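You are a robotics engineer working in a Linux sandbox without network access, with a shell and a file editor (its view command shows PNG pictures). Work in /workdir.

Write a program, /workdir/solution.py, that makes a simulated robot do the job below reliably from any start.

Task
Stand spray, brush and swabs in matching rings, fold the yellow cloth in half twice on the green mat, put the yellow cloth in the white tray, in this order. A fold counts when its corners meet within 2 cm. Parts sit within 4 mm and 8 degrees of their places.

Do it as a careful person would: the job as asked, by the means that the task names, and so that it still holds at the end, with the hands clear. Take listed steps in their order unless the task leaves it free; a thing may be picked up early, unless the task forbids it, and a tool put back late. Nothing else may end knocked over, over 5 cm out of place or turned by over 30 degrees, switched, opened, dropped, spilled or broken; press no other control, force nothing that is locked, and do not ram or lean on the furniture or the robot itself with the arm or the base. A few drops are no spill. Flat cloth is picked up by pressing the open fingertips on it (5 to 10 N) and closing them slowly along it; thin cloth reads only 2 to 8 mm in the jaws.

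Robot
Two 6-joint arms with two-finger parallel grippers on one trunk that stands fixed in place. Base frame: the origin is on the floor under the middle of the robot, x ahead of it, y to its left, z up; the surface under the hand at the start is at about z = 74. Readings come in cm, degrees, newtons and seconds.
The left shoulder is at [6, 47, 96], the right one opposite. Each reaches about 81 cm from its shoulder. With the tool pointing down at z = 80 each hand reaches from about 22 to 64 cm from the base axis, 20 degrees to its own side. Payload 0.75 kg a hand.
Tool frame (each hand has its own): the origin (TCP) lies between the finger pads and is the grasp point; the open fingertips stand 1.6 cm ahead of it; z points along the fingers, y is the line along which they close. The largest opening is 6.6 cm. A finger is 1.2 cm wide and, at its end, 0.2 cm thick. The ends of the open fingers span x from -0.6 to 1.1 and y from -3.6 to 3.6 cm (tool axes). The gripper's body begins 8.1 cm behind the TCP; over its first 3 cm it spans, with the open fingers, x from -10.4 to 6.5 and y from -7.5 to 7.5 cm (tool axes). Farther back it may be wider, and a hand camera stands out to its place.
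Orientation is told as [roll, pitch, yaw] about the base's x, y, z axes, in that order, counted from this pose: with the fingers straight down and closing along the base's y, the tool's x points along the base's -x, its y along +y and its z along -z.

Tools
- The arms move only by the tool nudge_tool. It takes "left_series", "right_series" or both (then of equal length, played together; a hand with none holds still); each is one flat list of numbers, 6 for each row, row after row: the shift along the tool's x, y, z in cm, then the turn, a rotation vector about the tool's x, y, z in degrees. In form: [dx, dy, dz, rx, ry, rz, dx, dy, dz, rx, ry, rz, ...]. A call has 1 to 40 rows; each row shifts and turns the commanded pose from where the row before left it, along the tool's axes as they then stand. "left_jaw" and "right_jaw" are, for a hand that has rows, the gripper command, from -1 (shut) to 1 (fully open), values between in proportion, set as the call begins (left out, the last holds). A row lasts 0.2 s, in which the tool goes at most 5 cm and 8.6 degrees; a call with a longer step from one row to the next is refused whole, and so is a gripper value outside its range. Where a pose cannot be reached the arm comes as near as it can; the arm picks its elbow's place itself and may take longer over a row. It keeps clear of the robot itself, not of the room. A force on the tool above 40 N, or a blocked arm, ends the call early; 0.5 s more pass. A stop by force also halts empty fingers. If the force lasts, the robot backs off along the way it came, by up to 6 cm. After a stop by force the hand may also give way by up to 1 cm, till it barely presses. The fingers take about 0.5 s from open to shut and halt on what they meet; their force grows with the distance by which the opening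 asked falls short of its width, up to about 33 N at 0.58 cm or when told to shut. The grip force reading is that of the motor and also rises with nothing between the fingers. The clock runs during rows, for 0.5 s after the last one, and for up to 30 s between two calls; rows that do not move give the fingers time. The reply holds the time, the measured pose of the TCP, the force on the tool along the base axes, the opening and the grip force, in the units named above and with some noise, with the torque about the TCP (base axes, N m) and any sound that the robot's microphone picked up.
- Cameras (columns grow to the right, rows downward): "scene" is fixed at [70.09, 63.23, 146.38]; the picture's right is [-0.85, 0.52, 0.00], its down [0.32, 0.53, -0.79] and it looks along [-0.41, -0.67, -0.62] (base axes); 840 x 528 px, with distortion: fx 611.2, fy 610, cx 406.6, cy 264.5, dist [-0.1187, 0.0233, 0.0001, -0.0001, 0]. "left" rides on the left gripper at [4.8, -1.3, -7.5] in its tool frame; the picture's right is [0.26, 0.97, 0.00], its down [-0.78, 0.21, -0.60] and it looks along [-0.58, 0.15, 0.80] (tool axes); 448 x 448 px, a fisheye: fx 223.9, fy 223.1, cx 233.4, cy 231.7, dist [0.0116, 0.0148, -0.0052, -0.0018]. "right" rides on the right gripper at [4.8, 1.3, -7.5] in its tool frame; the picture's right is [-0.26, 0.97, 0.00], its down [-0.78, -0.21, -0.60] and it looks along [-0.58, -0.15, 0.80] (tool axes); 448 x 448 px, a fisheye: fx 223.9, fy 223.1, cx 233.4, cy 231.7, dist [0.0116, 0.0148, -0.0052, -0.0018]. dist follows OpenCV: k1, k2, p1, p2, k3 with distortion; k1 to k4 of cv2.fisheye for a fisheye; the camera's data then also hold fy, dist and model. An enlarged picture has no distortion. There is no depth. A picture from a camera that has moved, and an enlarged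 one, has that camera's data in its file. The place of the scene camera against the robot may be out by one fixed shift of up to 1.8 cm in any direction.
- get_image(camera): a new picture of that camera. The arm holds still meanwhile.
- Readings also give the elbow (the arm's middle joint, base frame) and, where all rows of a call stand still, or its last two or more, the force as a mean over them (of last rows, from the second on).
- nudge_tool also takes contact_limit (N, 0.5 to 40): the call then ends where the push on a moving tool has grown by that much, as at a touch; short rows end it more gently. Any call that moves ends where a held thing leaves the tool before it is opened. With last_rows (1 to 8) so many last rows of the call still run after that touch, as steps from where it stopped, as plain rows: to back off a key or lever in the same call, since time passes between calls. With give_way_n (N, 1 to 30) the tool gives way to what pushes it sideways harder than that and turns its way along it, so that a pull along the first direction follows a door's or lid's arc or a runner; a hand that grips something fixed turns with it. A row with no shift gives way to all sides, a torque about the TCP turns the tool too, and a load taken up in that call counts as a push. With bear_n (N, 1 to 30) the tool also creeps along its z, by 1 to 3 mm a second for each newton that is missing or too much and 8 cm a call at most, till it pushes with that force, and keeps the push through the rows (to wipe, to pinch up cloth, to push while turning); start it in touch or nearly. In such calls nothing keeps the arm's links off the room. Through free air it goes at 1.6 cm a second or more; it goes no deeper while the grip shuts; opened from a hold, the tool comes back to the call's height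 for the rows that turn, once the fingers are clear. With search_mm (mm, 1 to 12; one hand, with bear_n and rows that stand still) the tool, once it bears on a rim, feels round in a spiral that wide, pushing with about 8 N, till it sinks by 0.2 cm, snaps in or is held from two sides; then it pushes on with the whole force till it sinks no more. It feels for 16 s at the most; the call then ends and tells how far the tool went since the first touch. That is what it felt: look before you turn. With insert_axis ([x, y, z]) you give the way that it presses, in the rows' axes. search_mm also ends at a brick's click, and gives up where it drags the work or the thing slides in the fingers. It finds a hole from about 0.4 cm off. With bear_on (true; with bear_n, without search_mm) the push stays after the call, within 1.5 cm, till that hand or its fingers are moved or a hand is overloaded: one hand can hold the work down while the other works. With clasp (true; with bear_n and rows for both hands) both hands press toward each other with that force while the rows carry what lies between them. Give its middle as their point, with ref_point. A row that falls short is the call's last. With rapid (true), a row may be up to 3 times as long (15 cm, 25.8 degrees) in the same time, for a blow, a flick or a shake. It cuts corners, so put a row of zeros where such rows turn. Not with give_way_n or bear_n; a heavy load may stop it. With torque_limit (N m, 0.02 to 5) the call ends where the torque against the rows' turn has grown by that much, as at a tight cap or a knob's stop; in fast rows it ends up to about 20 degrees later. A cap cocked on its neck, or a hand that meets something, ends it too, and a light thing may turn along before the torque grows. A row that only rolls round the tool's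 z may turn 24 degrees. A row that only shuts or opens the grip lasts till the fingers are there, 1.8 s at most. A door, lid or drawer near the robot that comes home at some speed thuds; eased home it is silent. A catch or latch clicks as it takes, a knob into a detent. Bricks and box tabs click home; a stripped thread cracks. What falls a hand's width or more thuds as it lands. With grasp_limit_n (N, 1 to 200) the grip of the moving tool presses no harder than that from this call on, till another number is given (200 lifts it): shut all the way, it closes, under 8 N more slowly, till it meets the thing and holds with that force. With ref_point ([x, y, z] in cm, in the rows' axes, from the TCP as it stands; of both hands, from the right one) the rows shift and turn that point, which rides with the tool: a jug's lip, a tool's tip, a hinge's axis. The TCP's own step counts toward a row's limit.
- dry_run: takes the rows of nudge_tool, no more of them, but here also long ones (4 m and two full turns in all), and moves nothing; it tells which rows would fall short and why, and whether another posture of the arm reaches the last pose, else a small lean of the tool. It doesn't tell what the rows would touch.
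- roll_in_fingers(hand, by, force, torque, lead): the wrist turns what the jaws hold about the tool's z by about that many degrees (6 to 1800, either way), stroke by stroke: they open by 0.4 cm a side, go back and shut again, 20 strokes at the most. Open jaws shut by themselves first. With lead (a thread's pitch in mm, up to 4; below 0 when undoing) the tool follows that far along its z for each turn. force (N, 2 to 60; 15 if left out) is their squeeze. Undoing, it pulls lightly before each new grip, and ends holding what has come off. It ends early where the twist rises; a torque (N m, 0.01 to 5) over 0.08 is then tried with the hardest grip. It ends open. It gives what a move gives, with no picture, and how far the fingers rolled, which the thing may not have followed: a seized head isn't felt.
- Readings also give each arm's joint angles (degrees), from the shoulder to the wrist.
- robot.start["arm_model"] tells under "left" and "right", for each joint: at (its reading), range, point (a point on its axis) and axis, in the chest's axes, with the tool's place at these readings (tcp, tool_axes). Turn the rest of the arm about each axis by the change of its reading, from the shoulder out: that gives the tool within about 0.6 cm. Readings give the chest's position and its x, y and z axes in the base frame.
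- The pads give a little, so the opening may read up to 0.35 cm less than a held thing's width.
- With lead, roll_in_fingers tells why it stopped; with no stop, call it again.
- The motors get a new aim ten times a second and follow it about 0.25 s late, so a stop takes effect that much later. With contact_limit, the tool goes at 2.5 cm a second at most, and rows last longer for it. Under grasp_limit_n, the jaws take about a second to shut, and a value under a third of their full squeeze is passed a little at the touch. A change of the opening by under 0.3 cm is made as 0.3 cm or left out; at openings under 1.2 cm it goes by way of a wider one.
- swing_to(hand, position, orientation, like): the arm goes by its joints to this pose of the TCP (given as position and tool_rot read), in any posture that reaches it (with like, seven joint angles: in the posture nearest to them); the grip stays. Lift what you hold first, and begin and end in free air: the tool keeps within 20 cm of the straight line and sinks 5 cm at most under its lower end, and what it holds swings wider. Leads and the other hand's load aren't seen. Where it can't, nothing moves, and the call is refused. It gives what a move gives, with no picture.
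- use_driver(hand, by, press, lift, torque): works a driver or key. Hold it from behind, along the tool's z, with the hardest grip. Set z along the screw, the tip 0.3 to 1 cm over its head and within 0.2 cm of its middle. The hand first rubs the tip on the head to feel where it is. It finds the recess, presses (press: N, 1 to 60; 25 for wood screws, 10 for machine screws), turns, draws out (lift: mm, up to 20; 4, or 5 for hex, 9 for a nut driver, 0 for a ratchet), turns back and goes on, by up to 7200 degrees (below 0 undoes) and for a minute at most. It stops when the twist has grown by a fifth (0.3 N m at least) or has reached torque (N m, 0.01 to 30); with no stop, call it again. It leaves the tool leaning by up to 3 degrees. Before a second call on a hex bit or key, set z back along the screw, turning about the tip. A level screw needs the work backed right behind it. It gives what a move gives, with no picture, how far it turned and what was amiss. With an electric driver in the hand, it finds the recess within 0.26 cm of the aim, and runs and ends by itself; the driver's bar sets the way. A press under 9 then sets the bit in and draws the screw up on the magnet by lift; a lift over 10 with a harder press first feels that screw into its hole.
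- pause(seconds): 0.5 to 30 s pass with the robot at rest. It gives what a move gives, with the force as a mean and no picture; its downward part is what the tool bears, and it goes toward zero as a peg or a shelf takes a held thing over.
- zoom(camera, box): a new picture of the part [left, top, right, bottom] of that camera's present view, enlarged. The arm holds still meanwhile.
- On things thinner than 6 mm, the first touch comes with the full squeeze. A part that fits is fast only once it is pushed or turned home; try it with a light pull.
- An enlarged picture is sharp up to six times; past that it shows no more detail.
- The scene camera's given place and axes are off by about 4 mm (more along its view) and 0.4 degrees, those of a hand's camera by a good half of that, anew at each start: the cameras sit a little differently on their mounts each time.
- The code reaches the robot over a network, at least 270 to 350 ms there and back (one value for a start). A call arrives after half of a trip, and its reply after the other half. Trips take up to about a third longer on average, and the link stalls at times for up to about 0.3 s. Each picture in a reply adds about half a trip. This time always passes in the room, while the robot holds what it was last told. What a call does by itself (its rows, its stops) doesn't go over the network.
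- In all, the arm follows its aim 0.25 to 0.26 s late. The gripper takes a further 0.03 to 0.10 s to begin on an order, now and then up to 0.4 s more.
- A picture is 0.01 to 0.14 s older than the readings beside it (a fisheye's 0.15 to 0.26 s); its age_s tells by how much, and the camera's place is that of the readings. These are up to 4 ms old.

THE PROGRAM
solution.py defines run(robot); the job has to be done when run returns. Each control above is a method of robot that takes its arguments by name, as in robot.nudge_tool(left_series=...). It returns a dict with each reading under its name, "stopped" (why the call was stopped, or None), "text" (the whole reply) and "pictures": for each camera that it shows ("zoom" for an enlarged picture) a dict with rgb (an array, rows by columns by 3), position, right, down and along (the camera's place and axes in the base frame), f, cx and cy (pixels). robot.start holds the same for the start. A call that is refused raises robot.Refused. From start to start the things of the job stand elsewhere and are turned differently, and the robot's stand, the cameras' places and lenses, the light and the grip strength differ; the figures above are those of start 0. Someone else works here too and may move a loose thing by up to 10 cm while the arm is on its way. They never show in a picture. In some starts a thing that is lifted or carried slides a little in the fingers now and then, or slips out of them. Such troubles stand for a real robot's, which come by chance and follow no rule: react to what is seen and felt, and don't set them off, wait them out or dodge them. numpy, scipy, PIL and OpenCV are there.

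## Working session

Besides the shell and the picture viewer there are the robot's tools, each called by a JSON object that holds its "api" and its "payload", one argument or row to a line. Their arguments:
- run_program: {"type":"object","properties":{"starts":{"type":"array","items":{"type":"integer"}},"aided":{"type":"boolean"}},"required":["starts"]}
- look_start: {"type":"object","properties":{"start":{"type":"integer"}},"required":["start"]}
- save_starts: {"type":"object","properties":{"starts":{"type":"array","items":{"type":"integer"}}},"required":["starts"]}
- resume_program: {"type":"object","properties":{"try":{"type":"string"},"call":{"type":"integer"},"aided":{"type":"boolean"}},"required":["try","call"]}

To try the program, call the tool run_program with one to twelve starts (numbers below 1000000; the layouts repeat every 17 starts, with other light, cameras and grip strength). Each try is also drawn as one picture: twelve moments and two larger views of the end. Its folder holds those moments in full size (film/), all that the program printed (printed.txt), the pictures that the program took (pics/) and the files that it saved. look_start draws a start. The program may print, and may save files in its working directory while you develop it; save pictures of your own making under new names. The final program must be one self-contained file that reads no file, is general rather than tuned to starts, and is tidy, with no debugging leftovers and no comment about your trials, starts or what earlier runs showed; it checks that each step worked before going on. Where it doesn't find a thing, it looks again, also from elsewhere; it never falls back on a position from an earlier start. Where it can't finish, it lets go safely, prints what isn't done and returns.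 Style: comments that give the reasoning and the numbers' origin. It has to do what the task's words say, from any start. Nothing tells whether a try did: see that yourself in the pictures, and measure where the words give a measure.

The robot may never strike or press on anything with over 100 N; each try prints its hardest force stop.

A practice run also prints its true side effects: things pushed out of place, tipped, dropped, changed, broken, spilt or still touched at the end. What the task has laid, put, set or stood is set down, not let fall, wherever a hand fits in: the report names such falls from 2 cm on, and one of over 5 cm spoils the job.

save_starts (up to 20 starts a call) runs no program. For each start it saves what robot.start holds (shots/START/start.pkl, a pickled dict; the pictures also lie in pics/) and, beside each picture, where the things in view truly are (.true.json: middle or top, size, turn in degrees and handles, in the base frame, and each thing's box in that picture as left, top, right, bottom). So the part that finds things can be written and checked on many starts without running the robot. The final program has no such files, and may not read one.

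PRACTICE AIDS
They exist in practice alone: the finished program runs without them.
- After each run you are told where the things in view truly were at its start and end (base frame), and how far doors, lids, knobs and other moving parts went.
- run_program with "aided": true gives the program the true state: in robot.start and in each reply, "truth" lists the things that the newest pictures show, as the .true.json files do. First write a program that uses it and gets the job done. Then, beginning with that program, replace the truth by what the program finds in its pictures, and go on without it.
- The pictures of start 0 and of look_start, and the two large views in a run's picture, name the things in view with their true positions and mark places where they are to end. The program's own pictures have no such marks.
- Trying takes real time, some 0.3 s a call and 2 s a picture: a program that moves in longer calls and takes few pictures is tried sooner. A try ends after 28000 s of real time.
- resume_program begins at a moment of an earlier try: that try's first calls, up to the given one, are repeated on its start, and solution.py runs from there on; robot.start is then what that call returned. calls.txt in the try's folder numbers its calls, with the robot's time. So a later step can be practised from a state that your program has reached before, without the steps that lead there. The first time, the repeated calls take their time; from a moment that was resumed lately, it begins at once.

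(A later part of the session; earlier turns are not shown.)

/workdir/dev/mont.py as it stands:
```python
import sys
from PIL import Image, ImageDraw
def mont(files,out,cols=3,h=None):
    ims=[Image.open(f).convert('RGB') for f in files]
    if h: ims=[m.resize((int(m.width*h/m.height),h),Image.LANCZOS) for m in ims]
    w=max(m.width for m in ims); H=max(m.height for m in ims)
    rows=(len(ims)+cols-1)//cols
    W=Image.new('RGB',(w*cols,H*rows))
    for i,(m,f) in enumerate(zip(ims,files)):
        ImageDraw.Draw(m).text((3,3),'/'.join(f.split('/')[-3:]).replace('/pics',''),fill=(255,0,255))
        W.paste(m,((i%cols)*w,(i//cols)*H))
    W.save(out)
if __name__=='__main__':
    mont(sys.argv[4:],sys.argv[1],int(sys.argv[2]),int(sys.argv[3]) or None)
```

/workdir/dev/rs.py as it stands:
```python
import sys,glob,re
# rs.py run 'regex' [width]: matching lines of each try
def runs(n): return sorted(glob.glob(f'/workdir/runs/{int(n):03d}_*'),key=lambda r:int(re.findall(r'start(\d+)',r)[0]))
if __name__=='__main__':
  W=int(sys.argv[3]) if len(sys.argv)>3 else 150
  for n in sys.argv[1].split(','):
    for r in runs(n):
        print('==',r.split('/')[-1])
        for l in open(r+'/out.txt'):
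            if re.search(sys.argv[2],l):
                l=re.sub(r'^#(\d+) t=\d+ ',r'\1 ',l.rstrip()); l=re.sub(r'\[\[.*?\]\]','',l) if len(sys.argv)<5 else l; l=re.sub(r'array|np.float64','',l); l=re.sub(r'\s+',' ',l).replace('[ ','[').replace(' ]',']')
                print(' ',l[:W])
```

View /tmp/m.png

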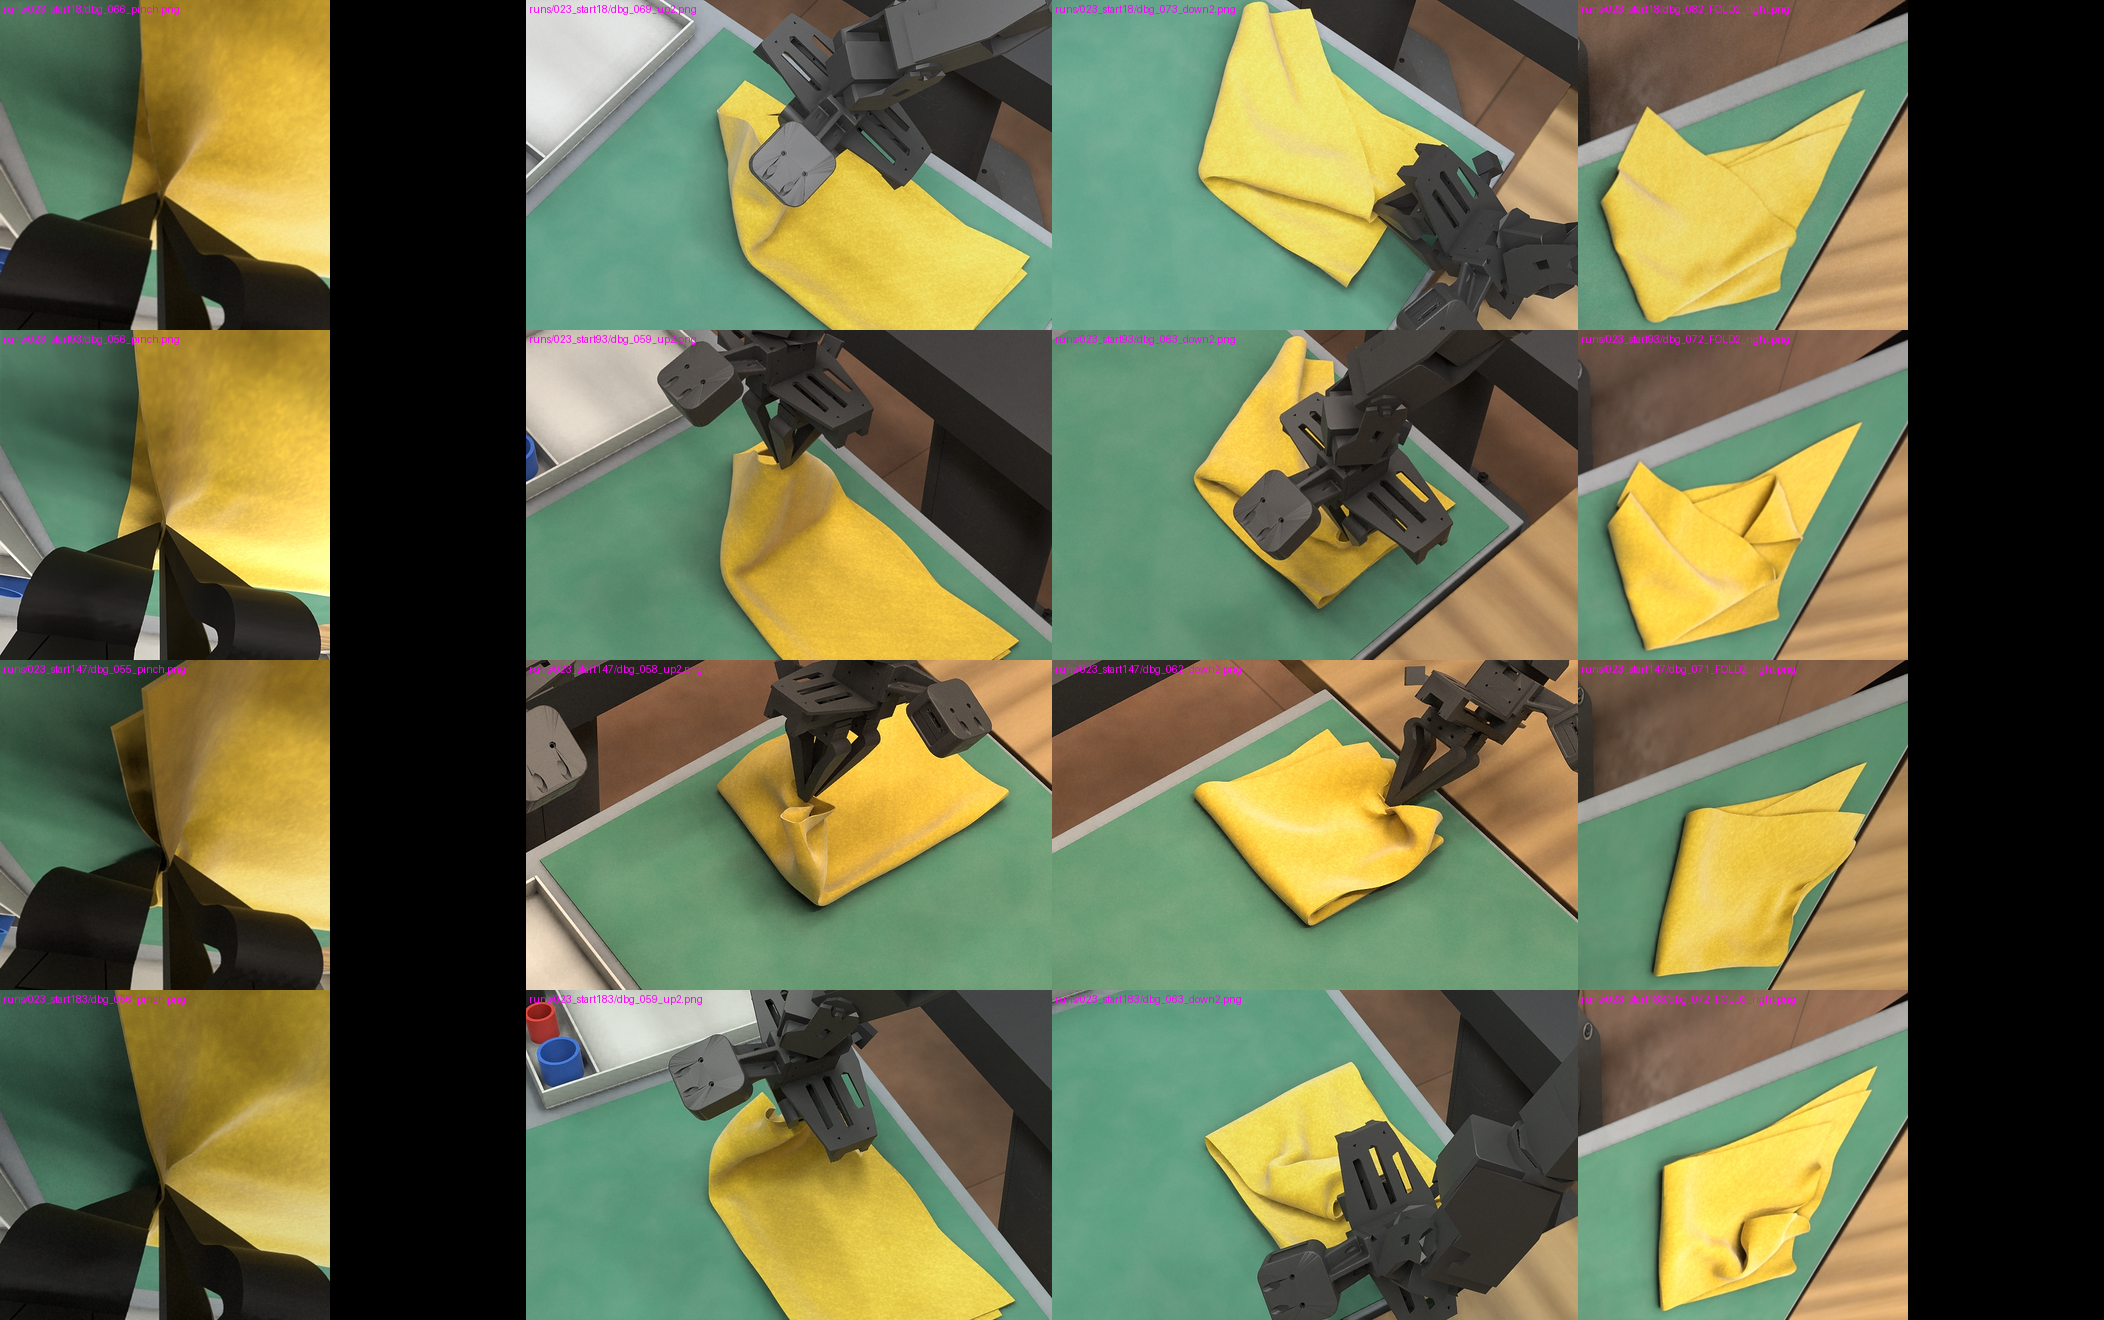

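```bash
cd /workdir; cat src/old/x_fold_018.py; ls -d runs/018*; python3 dev/rs.py 018 ' V |FOLD|TROUBLE|PINCH|fold' 170 | cut -c1-170 | head -70
```

```text
def CLOTH(rig, tag, hands=(), pts=None, m=4):
    for h in hands:
        v = rig.look(h); z = rig.enlarge(h, v, [h.pose[0] + h.pose[1][:, 2] * 1.3] if pts is None else [pts[h]], m); LOG.image(z.rgb, tag.strip() + '_' + h.name); LOG.keep(tag.strip() + '_' + h.name, v, z)
    if not hands: rig.look()
    c = np.array(TRUE('yellow cloth')); t = LOG.truth['yellow cloth']
    P(tag, c.tolist(), 'top', t['top_z'], 'dL', (c[3] - c[0]).round(1), 'dR', (c[2] - c[1]).round(1), 'dB', (c[0] - c[1]).round(1), 'max %.1f' % max(length(a - b) for a in c for b in c))
    return c

def pinch(F, hand, corner, normals, out, d, layers, lean=0, roll=3):
    rig = F.rig; w = d + 1.2
    for attempt in range(3):
        t = Touch(hand, at_height(corner - out * d, MAT_TOP + 0.15), out, roll + (0, -1.5, 1.5)[attempt], lean)
        def aim(view, reach):
            c = corner_in(view, corner, normals, reach) if normals else None
            P('  corner', None if c is None else c - corner)
            return corner if c is None else c
        corner = aim(F.hover([t], 5, w)[0], 1.5); t.spot = at_height(corner - out * d, t.spot[2])
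        rig.move({hand: [t.over(2.2, w)]}, step=1.5, hold=1)
        corner = aim(rig.look(hand), 0.8); t.spot = at_height(corner - out * d, t.spot[2])
        F.press(t, 7, w)
        corner = aim(rig.look(hand), 0.8); t.inset = level(t.spot - corner)
        F.work_jaws(t, list(np.arange(w - 1, 1.2, -1)) + [0], 7)
        rig.stay([hand], 2, jaws={hand: 0})
        P('PINCHED', hand.name, attempt, t.lean, hand.opening, 'inset err', t.inset + out * d, 'drift', t.point - t.spot)
        if hand.opening > 0.08 + 0.04 * layers:
            F.lift(t, 1); return t
        rig.stay([hand], 2, jaws={hand: 2}); F.lift(t, 3)
    raise Trouble('no pinch')

def arc_path(touch, end, across_fold, H, lean1):
    start = touch.point
    twist = -2 * wrap(bearing(touch.out) - bearing(across_fold))
    lean0 = heading(touch.yaw) * touch.lean
    poses = []
    for s in np.linspace(0, 1, 25)[1:]:
        f = (1 - np.cos(np.pi * s)) / 2
        point = start + f * (end - start) + UP * H * (4 * f * (1 - f)) ** 0.7
        lean = lean0 + f * (lean1 - lean0); radial = unit(level(point - touch.hand.shoulder))
        for extra in range(0, 60, 1):
            l = lean + radial * extra
            pose = touch.pose(point, tool_axes(touch.yaw + twist * smooth_step((s - 0.1) / 0.7), length(l), bearing(l)))
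            if length(touch.hand.elbow_and_wrist(touch.hand.as_read(pose))[1] - touch.hand.shoulder) < 59.0: break
        poses.append(pose)
    return poses

def lay(F, ts, targets, normals, across_fold, layers, leans, V, tag):
    rig, bench, hands = F.rig, F.bench, [t.hand for t in ts]; targets = list(targets)
    starts = [t.point for t in ts]
    def ends(): return [at_height(c + mirrored(t.inset, across_fold), MAT_TOP + layers * LAYER + 0.2) for c, t in zip(targets, ts)]
    e0 = ends(); paths = [arc_path(t, e, across_fold, V['H'], l) for t, e, l in zip(ts, e0, leans)]
    def part(a, b): return {t.hand: [(p[0] + e - f, p[1]) for p in path[a:b]] for t, path, e, f in zip(ts, paths, ends(), e0)}
    for a, b, reach in ((0, 13, 2.0), (13, 20, 1.0)):
        rig.move(part(a, b), step=2.0, hold=1)
        for k, h in enumerate(hands):
            c = corner_in(bench.locate(h), at_height(targets[k], MAT_TOP + layers * LAYER / 2), normals[k], reach)
            P('  bottom', h.name, None if c is None else c - targets[k], h.opening)
            if c is not None: targets[k] = c
        rig.look()
    rig.move(part(20, 24), step=0.8, hold=1)
    P('  at', *[t.point - e for t, e in zip(ts, ends())])
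    CLOTH(rig, '  end' + tag)
    outward = [mirrored(t.out, across_fold) for t in ts]
    rig.move({t.hand: [(t.hand.pose[0] + o * 0.6 + UP * 0.4, t.hand.pose[1])] for t, o in zip(ts, outward)}, step=0.5, hold=1, jaws={h: 2.2 for h in hands})
    rig.move({h: [raised(h.pose, 4)] for h in hands}, step=1.0)
    CLOTH(rig, '  open' + tag, hands, dict(zip(hands, ends())))
    return targets, ends(), outward

def iron(F, hand, spot, out, L, V):
    t = Touch(hand, spot, out, V['iroll'])
    F.hover([t], 4)
    F.press(t, 4)
    F.work_jaws(t, np.arange(1.3, L + 0.1, 0.9), 4)
    F.lift(t, 3)

def pinch_test(F):
    rig = F.rig; sheet = F.see(1); L, R = rig.hands
    for n, (hand, k) in enumerate(((R, 2), (L, 3), (R, 1), (L, 0))):
        j = VAR - 6; d = (2.0, 2.6)[(n // 2 + j) % 2]; roll = (0.5, 2.5, 4.5)[(j + n) % 3]; step = (0.5, 1.0)[j // 3 % 2]; force = 7
        out = unit(sum(sheet.normals[k])); w = d + 1.2; corner = sheet.corners[k]
        t = Touch(hand, at_height(corner - out * d, MAT_TOP + 0.15), out, roll)
        def aim(view, reach):
            c = corner_in(view, corner, sheet.normals[k], reach); return corner if c is None else c
        corner = aim(F.hover([t], 5, w)[0], 2.5); t.spot = at_height(corner - out * d, t.spot[2])
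        rig.move({hand: [t.over(2.2, w)]}, step=1.5, hold=1)
        corner = aim(rig.look(hand), 0.8); t.spot = at_height(corner - out * d, t.spot[2])
        F.press(t, force, w); v = rig.look(hand)
        corner = aim(v, 0.8); inset = level(t.spot - corner); c0 = np.array(TRUE('yellow cloth'))[k]
        ims = [rig.enlarge(hand, v, [t.point], 2.6).rgb]; rel = []
        for o in list(np.arange(w - step, 1.25, -step)) + [0]:
            F.work_jaws(t, [o], force)
            if o < 2.3:
                ims.append(rig.enlarge(hand, v, [hand.pose[0] + hand.pose[1] @ t.tip - level(t.point - v.eye) * 0], 2.6).rgb); rel.append((np.array(TRUE('yellow cloth'))[k] - c0).round(1).tolist())
        rig.stay([hand], 2, jaws={hand: 0}); g = hand.opening
        F.lift(t, 3); v = rig.look(hand); ims.append(rig.enlarge(hand, v, [t.point], 2.6).rgb)
        P('TEST', hand.name, k, 'd', d, 'roll', roll, 'step', step, 'lean', t.lean, 'in %.1f side %.1f' % (-inset @ out, inset @ np.cross(UP, out)), 'gap', g, hand.opening, 'z', round(TRUE('yellow cloth')[k][2] - t.point[2], 1), rel)
        LOG.image(np.hstack([cv2.resize(m, (224, 224), interpolation=cv2.INTER_AREA) for m in [ims[0]] + ims[-4:]]), 'test')
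        rig.move({hand: [t.over(0.5)]}, step=1.0); rig.stay([hand], 2, jaws={hand: 3}); F.lift(t, 4)

def run(robot):
    robot = LOG.wrap(robot)
    try:
        V = dict(phi=48, d=2.4, d2=(2.8, 3.4)[VAR % 2], H=11.5, iroll=(-2.5, -1)[VAR // 6 % 2], tr=('spine', 'open', 'corner')[VAR // 2 % 3]); P(V)
        bench = Bench(robot); bench.survey(); rig = bench.rig; mat = bench.mat
        F = Folder(bench); sheet = F.see(1); hands = rig.hands; L, R = hands
        away, left = heading(mat.yaw), heading(mat.yaw + 90)
        middle = mat.middle - away * 2.8 + left * np.clip(3.5 - mat.middle[1], -2.5, 3.8) + UP * LAYER
        ts, goals = [], []
        for hand, k in zip(hands, (0, 1)):
            spot = sheet.corners[k] + 3 * (sheet.away - hand.side * sheet.left)
            ts.append(Touch(hand, spot, left * hand.side)); goals.append(middle + (sheet.size[0] + sheet.size[1] - 13) / 4 * (-away + hand.side * left))
        F.hover(ts, 4)
        rig.move({t.hand: [t.over(1.5), t.over(-0.2)] for t in ts}, step=0.6, pressing=True); rig.stay(hands, 7, bear_n=4)
        for _ in range(3):
            lefts = {t.hand: level(g - t.point) for t, g in zip(ts, goals)}; far = max(map(length, lefts.values()))
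            if far > 0.4: rig.push(lefts, int(far / 0.8) + 1, bear_n=4)
        for h in hands: h.goal = h.read
        rig.move({h: [raised(h.pose, 4)] for h in hands}, step=1.0)
        if VAR >= 6: return pinch_test(F)
        sheet = F.see(1); P('off', sheet.middle - middle, bearing(sheet.away))
        ts = [pinch(F, h, sheet.corners[k], sheet.normals[k], heading(bearing(sheet.away) + h.side * V['phi']), V['d'], 1) for h, k in ((R, 2), (L, 3))][::-1]
        bottoms, ends, outward = lay(F, ts, sheet.corners[:2], sheet.normals[:2], sheet.away, 2, [np.zeros(3)] * 2, V, '1')
        for h, e, o in zip(hands, ends, outward): iron(F, h, at_height(e - o * 1.5, MAT_TOP + 2 * LAYER), o, V['d'] + 2.8, V)
        c = CLOTH(rig, 'FOLD1', hands, dict(zip(hands, bottoms)))
        sheet = F.see(2); a = bearing(sheet.away)
        tR = pinch(F, R, sheet.corners[0], sheet.normals[0], heading(a + 145), V['d2'], 2, lean=30) if not bench.travel({L: (mat.middle + [0, 24, 18], tool_axes(-45))}) else None
        tL = pinch(F, L, sheet.corners[3], sheet.normals[3], heading(a + 50), V['d2'], 2)
        bottoms, ends, outward = lay(F, [tL, tR], [sheet.corners[2], sheet.corners[1]], [sheet.normals[2], sheet.normals[1]], sheet.left, 4, [np.zeros(3), heading(20) * 20], V, '2')
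        bench.travel({L: bench.parked(L)}, step=4.0)
        for e, o in zip(ends, outward): iron(F, R, at_height(e - o * 1.5, MAT_TOP + 4 * LAYER), o, V['d2'] + 2.8, V)
        sheet = F.see(4)
        CLOTH(rig, 'FOLD2', [R], {R: sheet.middle}, 11)
        bench.travel({L: bench.parked(L)}, step=4.0)
        for views in bench.overviews(bench.beyond_tray()):
            if bench.see_tray(views): break
        tray = bench.tray; a = bearing(sheet.away); cs = sheet.corners
        rim, out, normals = dict(spine=((cs[0] + cs[3]) / 2, sheet.left, None), open=((cs[1] + cs[2]) / 2, -sheet.left, None), corner=(cs[1], heading(a - 135), sheet.normals[1]))[V['tr']]
        span = 2 * length(level(rim - sheet.middle)); d = 3.2
        t = pinch(F, R, rim, normals, out, d, 4); hang = span - d
        yaw = wrap(tray.yaw - a); out = turn(UP * yaw) @ out
        end = at_height(tray.well + out * (span / 2 - d), TRAY_FLOOR + 0.9); start = end - out * (hang + 1.0)
        axes = turn(UP * yaw) @ t.axes; high = TABLE + hang + 6
        rig.move({R: [t.pose(at_height(t.point, high), t.axes), t.pose(at_height(start, high), axes)]}, step=1.5, hold=1)
        v = rig.look(); LOG.image(rig.enlarge(None, v, [start + UP * 8], 14).rgb, 'hang'); P('hang', R.opening, TRUE('yellow cloth'))
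        th = np.radians(np.linspace(90, 0, 13)); pts = [start + out * (hang + 1) * np.cos(x) ** 1.33 + UP * hang * np.sin(x) ** 1.33 for x in th]
        rig.move({R: [t.pose(p, axes) for p in pts]}, step=1.2, hold=1)
        CLOTH(rig, '  laid')
        rig.move({R: [(R.pose[0] + out * 0.5 + UP * 0.3, R.pose[1])]}, step=0.5, hold=1, jaws={R: 2.6})
        rig.move({R: [raised(R.pose, 5), (at_height(tray.well, TABLE + 20), tool_axes(0))]}, step=1.5, jaws={R: 2.6})
        CLOTH(rig, 'TRAY', [R], {R: tray.well}, 12)
    except Exception as e:
        import traceback; P('TROUBLE', traceback.format_exc()[-700:])
    finally:
        LOG.save()
runs/018_start0
runs/018_start100
runs/018_start105
runs/018_start128
runs/018_start141
runs/018_start153
runs/018_start177
runs/018_start191
runs/018_start24
runs/018_start38
runs/018_start64
runs/018_start70
== 018_start0
  31 PINCHED right 0 20 0.15 inset err [0.49 0.39 0.] drift [0.43 -0.29 -0.08]
  44 PINCHED left 0 0 0.17 inset err [-0.35 -0.03 0.] drift [0.11 0.14 -0.06]
  86 FOLD1 top 75.7 dL [-0.1 -0.6 0.8] dR [-1.7 0. 0.3] dB [-1.8 32.2 0.] max 32.3
  102 PINCHED right 0 36 0.23 inset err [0.18 0.06 0.] drift [-0.43 0.33 -1.13]
  115 PINCHED left 0 0 0.19 inset err [-0.16 0.3 0.] drift [0.21 0.23 -0.]
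  165 FOLD2 top 77.7 dL [-2.6 -11.1 -0.8] dR [-1.8 0.1 0.3] dB [2.2 9.5 0.8] max 11.4
  197 PINCHED right 0 4 0.0 inset err [7.55 -12.54 0.] drift [-0.01 0.01 -2.94]
  211 PINCHED right 1 34 0.0 inset err [3.49 -5.8 0.] drift [0.02 -0.05 -1.81]
  225 PINCHED right 2 46 0.0 inset err [-0.08 0.24 0.] drift [-0.31 0.71 -0.92]
  227 TROUBLE Traceback (most recent call last):
== 018_start24
  31 PINCHED right 0 22 0.19 inset err [0.4 0.28 0.] drift [0.41 -0.37 -0.05]
  44 PINCHED left 0 4 0.15 inset err [0.13 -0.23 0.] drift [0.28 0.2 -0.02]
  85 FOLD1 top 75.7 dL [0.2 -0.7 1.1] dR [-1.3 -0.2 0.] dB [-0.8 32.2 0.] max 32.4
  102 PINCHED right 0 42 0.24 inset err [0.12 0.17 0.] drift [-0.58 0.36 0.01]
  116 PINCHED left 0 0 0.24 inset err [0.1 0.13 0.] drift [0.27 0.17 -0.]
  162 FOLD2 top 76.2 dL [1.2 1.4 -1.2] dR [-2. 0.1 0.2] dB [0.2 -2.5 1.2] max 3.6
  182 PINCHED right 0 0 0.31 inset err [0.02 0.2 0.] drift [-0.47 0.32 -0.]
== 018_start38
  31 PINCHED right 0 18 0.19 inset err [0.22 -0.03 0.] drift [0.32 -0.21 -0.04]
  44 PINCHED left 0 2 0.06 inset err [-0.06 0.21 0.] drift [0.45 0.45 -0.01]
  57 PINCHED left 1 6 0.09 inset err [-0.19 0.03 0.] drift [0.32 0.25 -0.03]
  70 PINCHED left 2 8 0.15 inset err [0.21 -0.1 0.] drift [0.04 0.09 -0.11]
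  111 FOLD1 top 76.8 dL [-1.6 -1.6 1.8] dR [4.4 0.9 0.4] dB [-1.2 32.3 0.] max 32.3
  127 PINCHED right 0 30 0.0 inset err [0.12 0.02 0.] drift [-0.33 -0.03 -2.2]
  140 PINCHED right 1 30 0.15 inset err [-0.28 -0.3 0.] drift [-0.51 0.16 -0.17]
  154 PINCHED right 2 34 0.19 inset err [-0.02 0.05 0.] drift [-0.25 0.16 -0.41]
  167 PINCHED left 0 0 0.19 inset err [0.16 -0.05 0.] drift [0.28 0.35 0.02]
  211 FOLD2 top 78.0 dL [-11.1 -11.7 -1.] dR [4.7 1.3 0.5] dB [9.7 11.2 1.] max 16.2
  243 PINCHED right 0 0 0.0 inset err [0.34 5.4 0.] drift [-0.01 -0.28 1.4]
  257 PINCHED right 1 2 0.0 inset err [0.31 -0.25 0.] drift [0.09 0.06 0.18]
  272 PINCHED right 2 0 0.09 inset err [0.31 -0.1 0.] drift [0.02 -0.55 0.52]
  275 TROUBLE Traceback (most recent call last):
== 018_start64
  31 PINCHED right 0 20 0.19 inset err [0.31 0.3 0.] drift [0.45 -0.41 -0.07]
  44 PINCHED left 0 2 0.13 inset err [-0.17 0.08 0.] drift [0.28 0.45 -0.08]
  85 FOLD1 top 75.7 dL [1.2 -0.7 0.4] dR [0.4 0.2 0.5] dB [-1.1 32.2 0.] max 32.2
  102 PINCHED right 0 38 0.65 inset err [-0.09 0.05 0.] drift [-0.5 0.39 -0.74]
  117 PINCHED left 0 0 0.27 inset err [0.38 -0.07 0.] drift [0.08 0. -0.03]
  168 FOLD2 top 77.8 dL [0.6 0.4 0.2] dR [0.8 0. 0.3] dB [1.6 -1.4 0.] max 2.4
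  200 PINCHED right 0 0 0.0 inset err [0.07 0.34 0.] drift [-0.04 0.15 -1.65]
  216 PINCHED right 1 0 0.0 inset err [-0.1 0.06 0.] drift [0.01 0.08 -1.71]
  232 PINCHED right 2 0 0.0 inset err [0.08 -0.03 0.] drift [-0.02 0.09 -1.69]
  236 TROUBLE Traceback (most recent call last):
== 018_start70
  31 PINCHED right 0 14 0.0 inset err [0.19 0.02 0.] drift [0.23 -0.2 -0.11]
  44 PINCHED right 1 14 0.16 inset err [0.25 -0.02 0.] drift [0.3 -0.26 -0.04]
  56 PINCHED left 0 14 0.14 inset err [0.43 -0.16 0.] drift [0.44 0.57 -0.06]
  98 FOLD1 top 75.7 dL [-1.4 -1.6 0.6] dR [-1.3 -0.7 0.] dB [-0.6 32.2 0.1] max 32.9
  114 PINCHED right 0 30 0.24 inset err [0.04 0.01 0.] drift [-0.22 0.12 -1.42]
  128 PINCHED left 0 0 0.3 inset err [0.3 0.07 0.] drift [0.18 0.12 0.01]
  172 FOLD2 top 78.0 dL [-10.5 -11.3 -0.2] dR [-1.9 0. 0.] dB [9.5 8.9 1.6] max 15.4
  189 PINCHED right 0 0 0.16 inset err [0.02 -0.08 0.] drift [0.02 0.07 -0.05]
  203 PINCHED right 1 0 0.16 inset err [-0.11 0.48 0.] drift [-0.08 0.02 -0.09]
  217 PINCHED right 2 0 0.16 inset err [0.15 -0.06 0.] drift [0.02 0.14 -0.12]
  219 TROUBLE Traceback (most recent call last):
== 018_start100
  31 PINCHED right 0 12 0.04 inset err [-0.53 -0.29 0.] drift [0.26 -0.16 -0.03]
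  44 PINCHED right 1 12 0.0 inset err [-0.19 0. 0.] drift [0.36 -0.28 -0.02]
  57 PINCHED right 2 14 0.15 inset err [0.22 0.3 0.] drift [0.27 -0.19 -0.09]
  69 PINCHED left 0 12 0.0 inset err [-0.14 0.23 0.] drift [0.28 0.25 -0.05]
  82 PINCHED left 1 12 0.18 inset err [-0.25 0. 0.] drift [0.38 0.35 -0.04]
  123 FOLD1 top 76.7 dL [-2.7 -0.3 0.8] dR [4.2 2.7 0.5] dB [-0.1 32.3 0.] max 32.3
  140 PINCHED right 0 30 0.22 inset err [0.05 0.26 0.] drift [-0.89 0.63 -1.29]
  155 PINCHED left 0 0 0.26 inset err [0.46 0.28 0.] drift [0.27 0.23 0.01]
  201 FOLD2 top 77.8 dL [-6.5 -12.3 0.7] dR [3.6 2.1 0.3] dB [7.1 6. 0.3] max 13.9
  218 PINCHED right 0 0 0.26 inset err [-0.04 0.04 0.] drift [0.08 0.11 -0.16]
== 018_start105
== 018_start128
```

```bash
cd /workdir; cat src/e_bench.py src/dbg.py; ls runs/018_start0
```

```text
# ---------------------------------------------------------------- what is known of the bench

TRAVEL = TABLE + 16.5   # at this height of the TCP the whole hand clears the standing spray
GOOD_FIT = 0.55         # a right fit has 0.7 and more of its outline on edges, a wrong one under 0.5


class Bench:
    """Where the mat, the tray and the loose items were last seen, and the ways to look for them."""

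    def __init__(self, robot):
        self.rig = Rig(robot)
        self.left, self.right = self.rig.hands
        self.mat = self.tray = None
        self.places = {}     # (foot, axis) of each item that isn't in its ring
        self.filled = []     # the items that are

    def locate(self, hand, spread=(0.4, 1.5)):
        """Correct a hand's pose by what its camera sees of the mat; returns the corrected view."""
        view = self.rig.look(hand)
        about = hand.pose[0]
        shift, rotation, count = register(view, self.mat, about, spread)
        P('locate', hand.name, shift, turn_vector(rotation), count)  # dbg
        if count < 60:
            return view
        hand.correct(shift, rotation)
        return view.moved(shift, rotation, about)

    def survey(self):
        """Find the mat, and calibrate all three cameras on it."""
        scene = self.rig.look()
        self.mat = find_mat(scene)
        if self.mat is None:
            # The arms may hide it: with the hands apart, any of the cameras will do.
            self.rig.move({hand: [(np.array([32, 22 * hand.side, TABLE + 30]), tool_axes(0))] for hand in self.rig.hands})
            scene = self.rig.look()
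            self.mat = find_mat(scene) or find_mat(self.rig.look(self.left)) or find_mat(self.rig.look(self.right))
        if self.mat is None:
            raise Trouble("the green mat was not found")
        self.rig.move({hand: [(self.mat.middle + [-10, 13 * hand.side, 18], tool_axes(0))] for hand in self.rig.hands},
                      step=4.5, hold=1)
        for hand in self.rig.hands:
            self.locate(hand, (2.0, 5.0))
        # The arms know the base frame better than the scene camera does, so the mat is placed by them.
        common = at_height((self.left.shift + self.right.shift) / 2, 0)
        self.mat = Mat(self.mat.middle - common, self.mat.yaw)
        for hand in self.rig.hands:
            hand.correct(-common, np.eye(3))
        self.rig.scene_error = register(scene, self.mat, scene.eye, (2.0, 0.5))[:2]
        P('mat', self.mat.middle, self.mat.yaw, self.left.shift, self.right.shift)  # dbg

    def parked(self, hand):
        """A pose beside the mat's near corner, out of the other hand's way."""
        return self.mat.middle + [-15, 28 * hand.side, 22], tool_axes(0)

    def travel(self, poses, **options):
        """Take hands to poses by way of the travelling height."""
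        def lifted(pose):
            return at_height(pose[0], max(pose[0][2], TRAVEL)), pose[1]

        return self.rig.move({hand: [lifted(hand.pose), lifted(pose), pose] for hand, pose in poses.items()},
                             hold=1, **options)

    def overview(self, spot):
        """Views of a spot from the right hand, above and in front of it, and from the scene camera."""
        hand = self.right
        yaw = bearing(spot - hand.shoulder)
        self.travel({hand: (at_height(spot, TABLE + 19) - heading(yaw) * 9, tool_axes(yaw, 25))},
                    jaws={hand: FULL_OPENING}, step=4.0)
        return [self.locate(hand), self.rig.look()]

    def overviews(self, spot):
        """One overview after another: first of a spot, then of the places round it."""
        for offset in ((0, 0), (4, 13), (4, -13), (-14, 8), (-14, -14), (0, 0)):
            yield self.overview(spot + np.r_[offset, 0])

    def work_area(self):
        """The table as far as the right hand reaches."""
        grid = table_grid(self.right.shoulder, 80, 0.4)
        return grid[(length(grid - at_height(self.right.shoulder, TABLE)) < 80) & (grid[:, 0] > 20)]

    def see_tray(self, views):
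        """Follow the tray in the first view, or else look for it anew in all. Tells whether it was seen."""
        for anew in (False, True):
            guess = find_tray(views, self.work_area(), self.filled) if anew else self.tray
            if guess is not None:
                tray, fit = guess.fitted(views[:1])
                P('tray', anew, tray.foot, round(tray.yaw, 1), round(fit, 2), TRUE('white tray'))  # dbg
                if fit > GOOD_FIT:
                    self.tray = tray
                    return True
        return False

    def beyond_tray(self):
        """The spot from which the rings and the things behind them show in one picture."""
        self.tray = self.tray or find_tray([self.rig.look()], self.work_area(), self.filled)
        if self.tray is None:
            return self.mat.middle + [8, -MAT_SIZE * 0.8, 0]   # the right arm's own part of the table
        return self.tray.foot + heading(self.tray.yaw) * 8

    def see_items(self, views):
        """Note which items stand in their rings and where the others are; those not seen are forgotten."""
        grid = self.work_area()
        grid = grid[~self.tray.holds(grid, 0.5) & (length(grid - self.tray.foot) < 40)]
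        self.places = {}
        for item in ITEMS:
            if item in self.filled:
                continue
            foot, mark = find_standing(views, item, grid)
            if mark > 0.3:
                foot, _, fit = fit_item(views[:1], item, foot, UP, (1, 1, 0.3), 0.1, 0.8)
                P('found', item.name, foot, round(mark, 2), round(fit, 2), TRUE(NAMES[item.name]))  # dbg
                if fit > GOOD_FIT:
                    self.places[item] = foot, UP

    def obstacles(self, but=None):
        return np.concatenate([self.tray.surface()] + [item.surface(*place) for item, place in self.places.items()
                                                       if item is not but])


import os as _os, re as _re, pickle as _pickle
from PIL import Image as _Image
np.set_printoptions(precision=2, suppress=True, linewidth=200)
_m = _re.findall(r'start(\d+)', _os.getcwd())
START = int(_m[0]) if _m else -1
VAR = START // 17
class _Log:
    def __init__(s): s.f = open('out.txt', 'w') if _m else None; s.calls = []; s.n = 0; s.pics = []; s.truth = {}; s.clock = 0; s.ims = []
    def wrap(s, robot):
        log = s
        class W:
            def __getattr__(w, k):
                a = getattr(robot, k)
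                if k in ('start', 'Refused'): return a
                def f(**kw):
                    r = a(**kw); log.n += 1; log.clock = r.get('clock', log.clock); log.see(r); return r
                return f
        s.see(robot.start); return W()
    def see(s, r):
        for t in r.get('truth') or []: s.truth[t['name'] + ('_top' if 'top' in t else '')] = t
    def call(s, rig, aims, reply, options):
        s.calls.append(dict(n=s.n, opt=dict(options), stopped=reply['stopped'], clock=reply['clock'], **{h.name: dict(aim=h.aim, read=h.read, joints=reply[h.name + '_joint angles'], slack=h.slack, moved=h in aims, gap=h.opening, F=reply[h.name + '_wrist_force']) for h in rig.hands}))
        extra = [l for l in reply['text'].split('\n') if l and not _re.match('(clock|left_|right_|chest|left joints|right joints|truth)', l)]
        if extra or reply['stopped']: P('   text:', reply['stopped'], extra)
    def picture(s, rig, hand, view):
        s.pics.append(dict(n=s.n, cam=hand.name if hand else 'scene', off=(hand.shift, hand.rotation, hand.read[0]) if hand else rig.scene_error, pose=hand.pose if hand else None, gap=hand.opening if hand else None))
    drawing = False
    def edges(s, view, points, seen, good, first):
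        if first: s.e = []
        s.e.append((view, points, seen, good))
    def draw(s, H):
        s.cov = np.linalg.inv(H)
        if not s.drawing: return
        last = s.e[-len(s.e) // 7:]
        for view in {id(e[0]): e[0] for e in last}.values():
            U = np.concatenate([view.project(e[1]) for e in last if e[0] is view]); S = np.concatenate([e[2] for e in last if e[0] is view]); G = np.concatenate([e[3] for e in last if e[0] is view])
            if not S.any(): continue
            a = np.maximum(U[S].min(0) - 15, 0).astype(int); b = np.minimum(U[S].max(0) + 15, view.size).astype(int); z = 300 / max(b - a)
            m = cv2.resize(view.rgb[a[1]:b[1], a[0]:b[0]], None, fx=z, fy=z, interpolation=cv2.INTER_CUBIC)
            for u, sn, g in zip(U, S, G): cv2.circle(m, tuple(((u - a + .5) * z).astype(int).tolist()), 1, (0, 255, 0) if g else (255, 0, 255) if sn else (255, 255, 0), -1)
            s.k = getattr(s, 'k', 0) + 1; cv2.putText(m, str(s.n), (2, 12), 0, .45, (255, 255, 0)); s.image(m, '%03d' % s.k)
    def keep(s, tag, *views, **extra):
        if _m: _pickle.dump(dict(views=[{k: v for k, v in w.__dict__.items() if k != 'smooth'} for w in views], truth=s.truth.get('yellow cloth'), **extra), open(f'keep_{s.n:03d}_{tag}.pkl', 'wb'))
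    def save(s):
        _pickle.dump(dict(calls=s.calls, pics=s.pics), open('log.pkl', 'wb'))
    def image(s, m, tag=''):
        if _m: _Image.fromarray(m).save(f'dbg_{s.n:03d}_{tag}.png')
        else: s.ims.append(m)
LOG = _Log()
def P(*a): print(f'#{LOG.n} t={LOG.clock:.0f}', *a, file=LOG.f, flush=True)
def SHOW(tag, *hands):
    for h in hands:
        p, R = h.pose; P(tag, h.name[0], p, Rotation.from_matrix(R @ FINGERS_DOWN).as_euler('xyz', degrees=True).round(1), 'gap', h.opening, 'lag', h.aim[0] - h.read[0], 'F', LOG.calls[-1][h.name]['F'])
def TRUE(name):
    t = LOG.truth.get(name); return None if t is None else (t.get('own_corners') or (t.get('centre'), t.get('tilt')))

def SHOWMISS(poses):
    P('  miss', *[x for h, p in poses.items() for x in (h.name[0], p[0] - h.pose[0], turn_vector(p[1] @ h.pose[1].T).round(1))])
NAMES = dict(spray='screen spray', brush='dust brush', swabs='swab tube')

calls.txt
dbg_008_map.png
dbg_020_map.png
dbg_060_open1_left.png
dbg_062_open1_right.png
dbg_084_FOLD1_left.png
dbg_086_FOLD1_right.png
dbg_090_map.png
dbg_130_open2_left.png
dbg_132_open2_right.png
dbg_163_map.png
dbg_165_FOLD2_right.png
film
film.png
keep_060_open1_left.pkl
keep_062_open1_right.pkl
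keep_084_FOLD1_left.pkl
keep_086_FOLD1_right.pkl
keep_130_open2_left.pkl
keep_132_open2_right.pkl
keep_165_FOLD2_right.pkl
log.pkl
out.txt
pics
printed.txt
solution.py
```

```bash
cd /workdir; python3 dev/mont.py /tmp/m.png 6 250 $(for s in 0 24 64; do ls runs/018_start$s/dbg_*open1_*.png runs/018_start$s/dbg_*FOLD1_left.png runs/018_start$s/dbg_*open2_*.png runs/018_start$s/dbg_*FOLD2_right.png; done); python3 dev/rs.py 018 'TEST' 170 | cut -c1-130
```

```text
== 018_start0
== 018_start24
== 018_start38
== 018_start64
== 018_start70
== 018_start100
== 018_start105
  39 TEST right 2 d 2.0 roll 0.5 step 0.5 lean 24 in 1.9 side 0.4 gap 0.0 0.0 z -1.9 
  61 TEST left 3 d 2.0 roll 2.5 step 0.5 lean 0 in 2.0 side 0.4 gap 0.13 0.13 z 0.8 
  85 TEST right 1 d 2.6 roll 4.5 step 0.5 lean 0 in 2.6 side 0.0 gap 0.17 0.17 z 0.1 
  109 TEST left 0 d 2.6 roll 0.5 step 0.5 lean 0 in 2.7 side 0.1 gap 0.13 0.13 z 0.1 
== 018_start128
  42 TEST right 2 d 2.6 roll 2.5 step 0.5 lean 26 in 2.5 side 0.3 gap 0.17 0.17 z 0.7 
  66 TEST left 3 d 2.6 roll 4.5 step 0.5 lean 0 in 2.6 side 0.0 gap 0.12 0.12 z 0.6 
  88 TEST right 1 d 2.0 roll 0.5 step 0.5 lean 0 in 1.8 side 0.2 gap 0.0 0.0 z -2.5 
  110 TEST left 0 d 2.0 roll 2.5 step 0.5 lean 0 in 1.7 side 0.1 gap 0.0 0.0 z -3.3 
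== 018_start141
  39 TEST right 2 d 2.0 roll 4.5 step 0.5 lean 12 in 1.7 side 0.3 gap 0.0 0.0 z -1.8 
  61 TEST left 3 d 2.0 roll 0.5 step 0.5 lean 10 in 1.9 side -0.2 gap 0.0 0.0 z -2.5 
  85 TEST right 1 d 2.6 roll 2.5 step 0.5 lean 0 in 2.5 side -0.1 gap 0.17 0.17 z 0.5 
  109 TEST left 0 d 2.6 roll 4.5 step 0.5 lean 0 in 2.5 side 0.1 gap 0.14 0.14 z 1.2 
== 018_start153
  37 TEST right 2 d 2.6 roll 0.5 step 1.0 lean 24 in 2.4 side 0.6 gap 0.11 0.08 z 0.5 
  57 TEST left 3 d 2.6 roll 2.5 step 1.0 lean 0 in 2.6 side -0.1 gap 0.17 0.17 z 1.3 
  76 TEST right 1 d 2.0 roll 4.5 step 1.0 lean 0 in 1.7 side 0.1 gap 0.11 0.11 z 0.3 
  95 TEST left 0 d 2.0 roll 0.5 step 1.0 lean 0 in 2.0 side 0.1 gap 0.0 0.0 z -3.0 
== 018_start177
  36 TEST right 2 d 2.0 roll 2.5 step 1.0 lean 18 in 1.9 side -0.1 gap 0.18 0.18 z 1.0 
  55 TEST left 3 d 2.0 roll 4.5 step 1.0 lean 4 in 2.0 side 0.0 gap 0.0 0.0 z -2.2 
  75 TEST right 1 d 2.6 roll 0.5 step 1.0 lean 0 in 2.6 side 0.1 gap 0.18 0.18 z 0.0 
  95 TEST left 0 d 2.6 roll 2.5 step 1.0 lean 0 in 2.5 side 0.1 gap 0.16 0.14 z 0.8 
== 018_start191
  37 TEST right 2 d 2.6 roll 4.5 step 1.0 lean 22 in 2.6 side 0.8 gap 0.0 0.0 z -2.2 
  57 TEST left 3 d 2.6 roll 0.5 step 1.0 lean 2 in 2.7 side -0.1 gap 0.19 0.19 z 0.0 
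  76 TEST right 1 d 2.0 roll 2.5 step 1.0 lean 0 in 1.9 side -0.3 gap 0.13 0.13 z 0.4 
  95 TEST left 0 d 2.0 roll 4.5 step 1.0 lean 0 in 2.0 side -0.0 gap 0.0 0.0 z -3.3 
```

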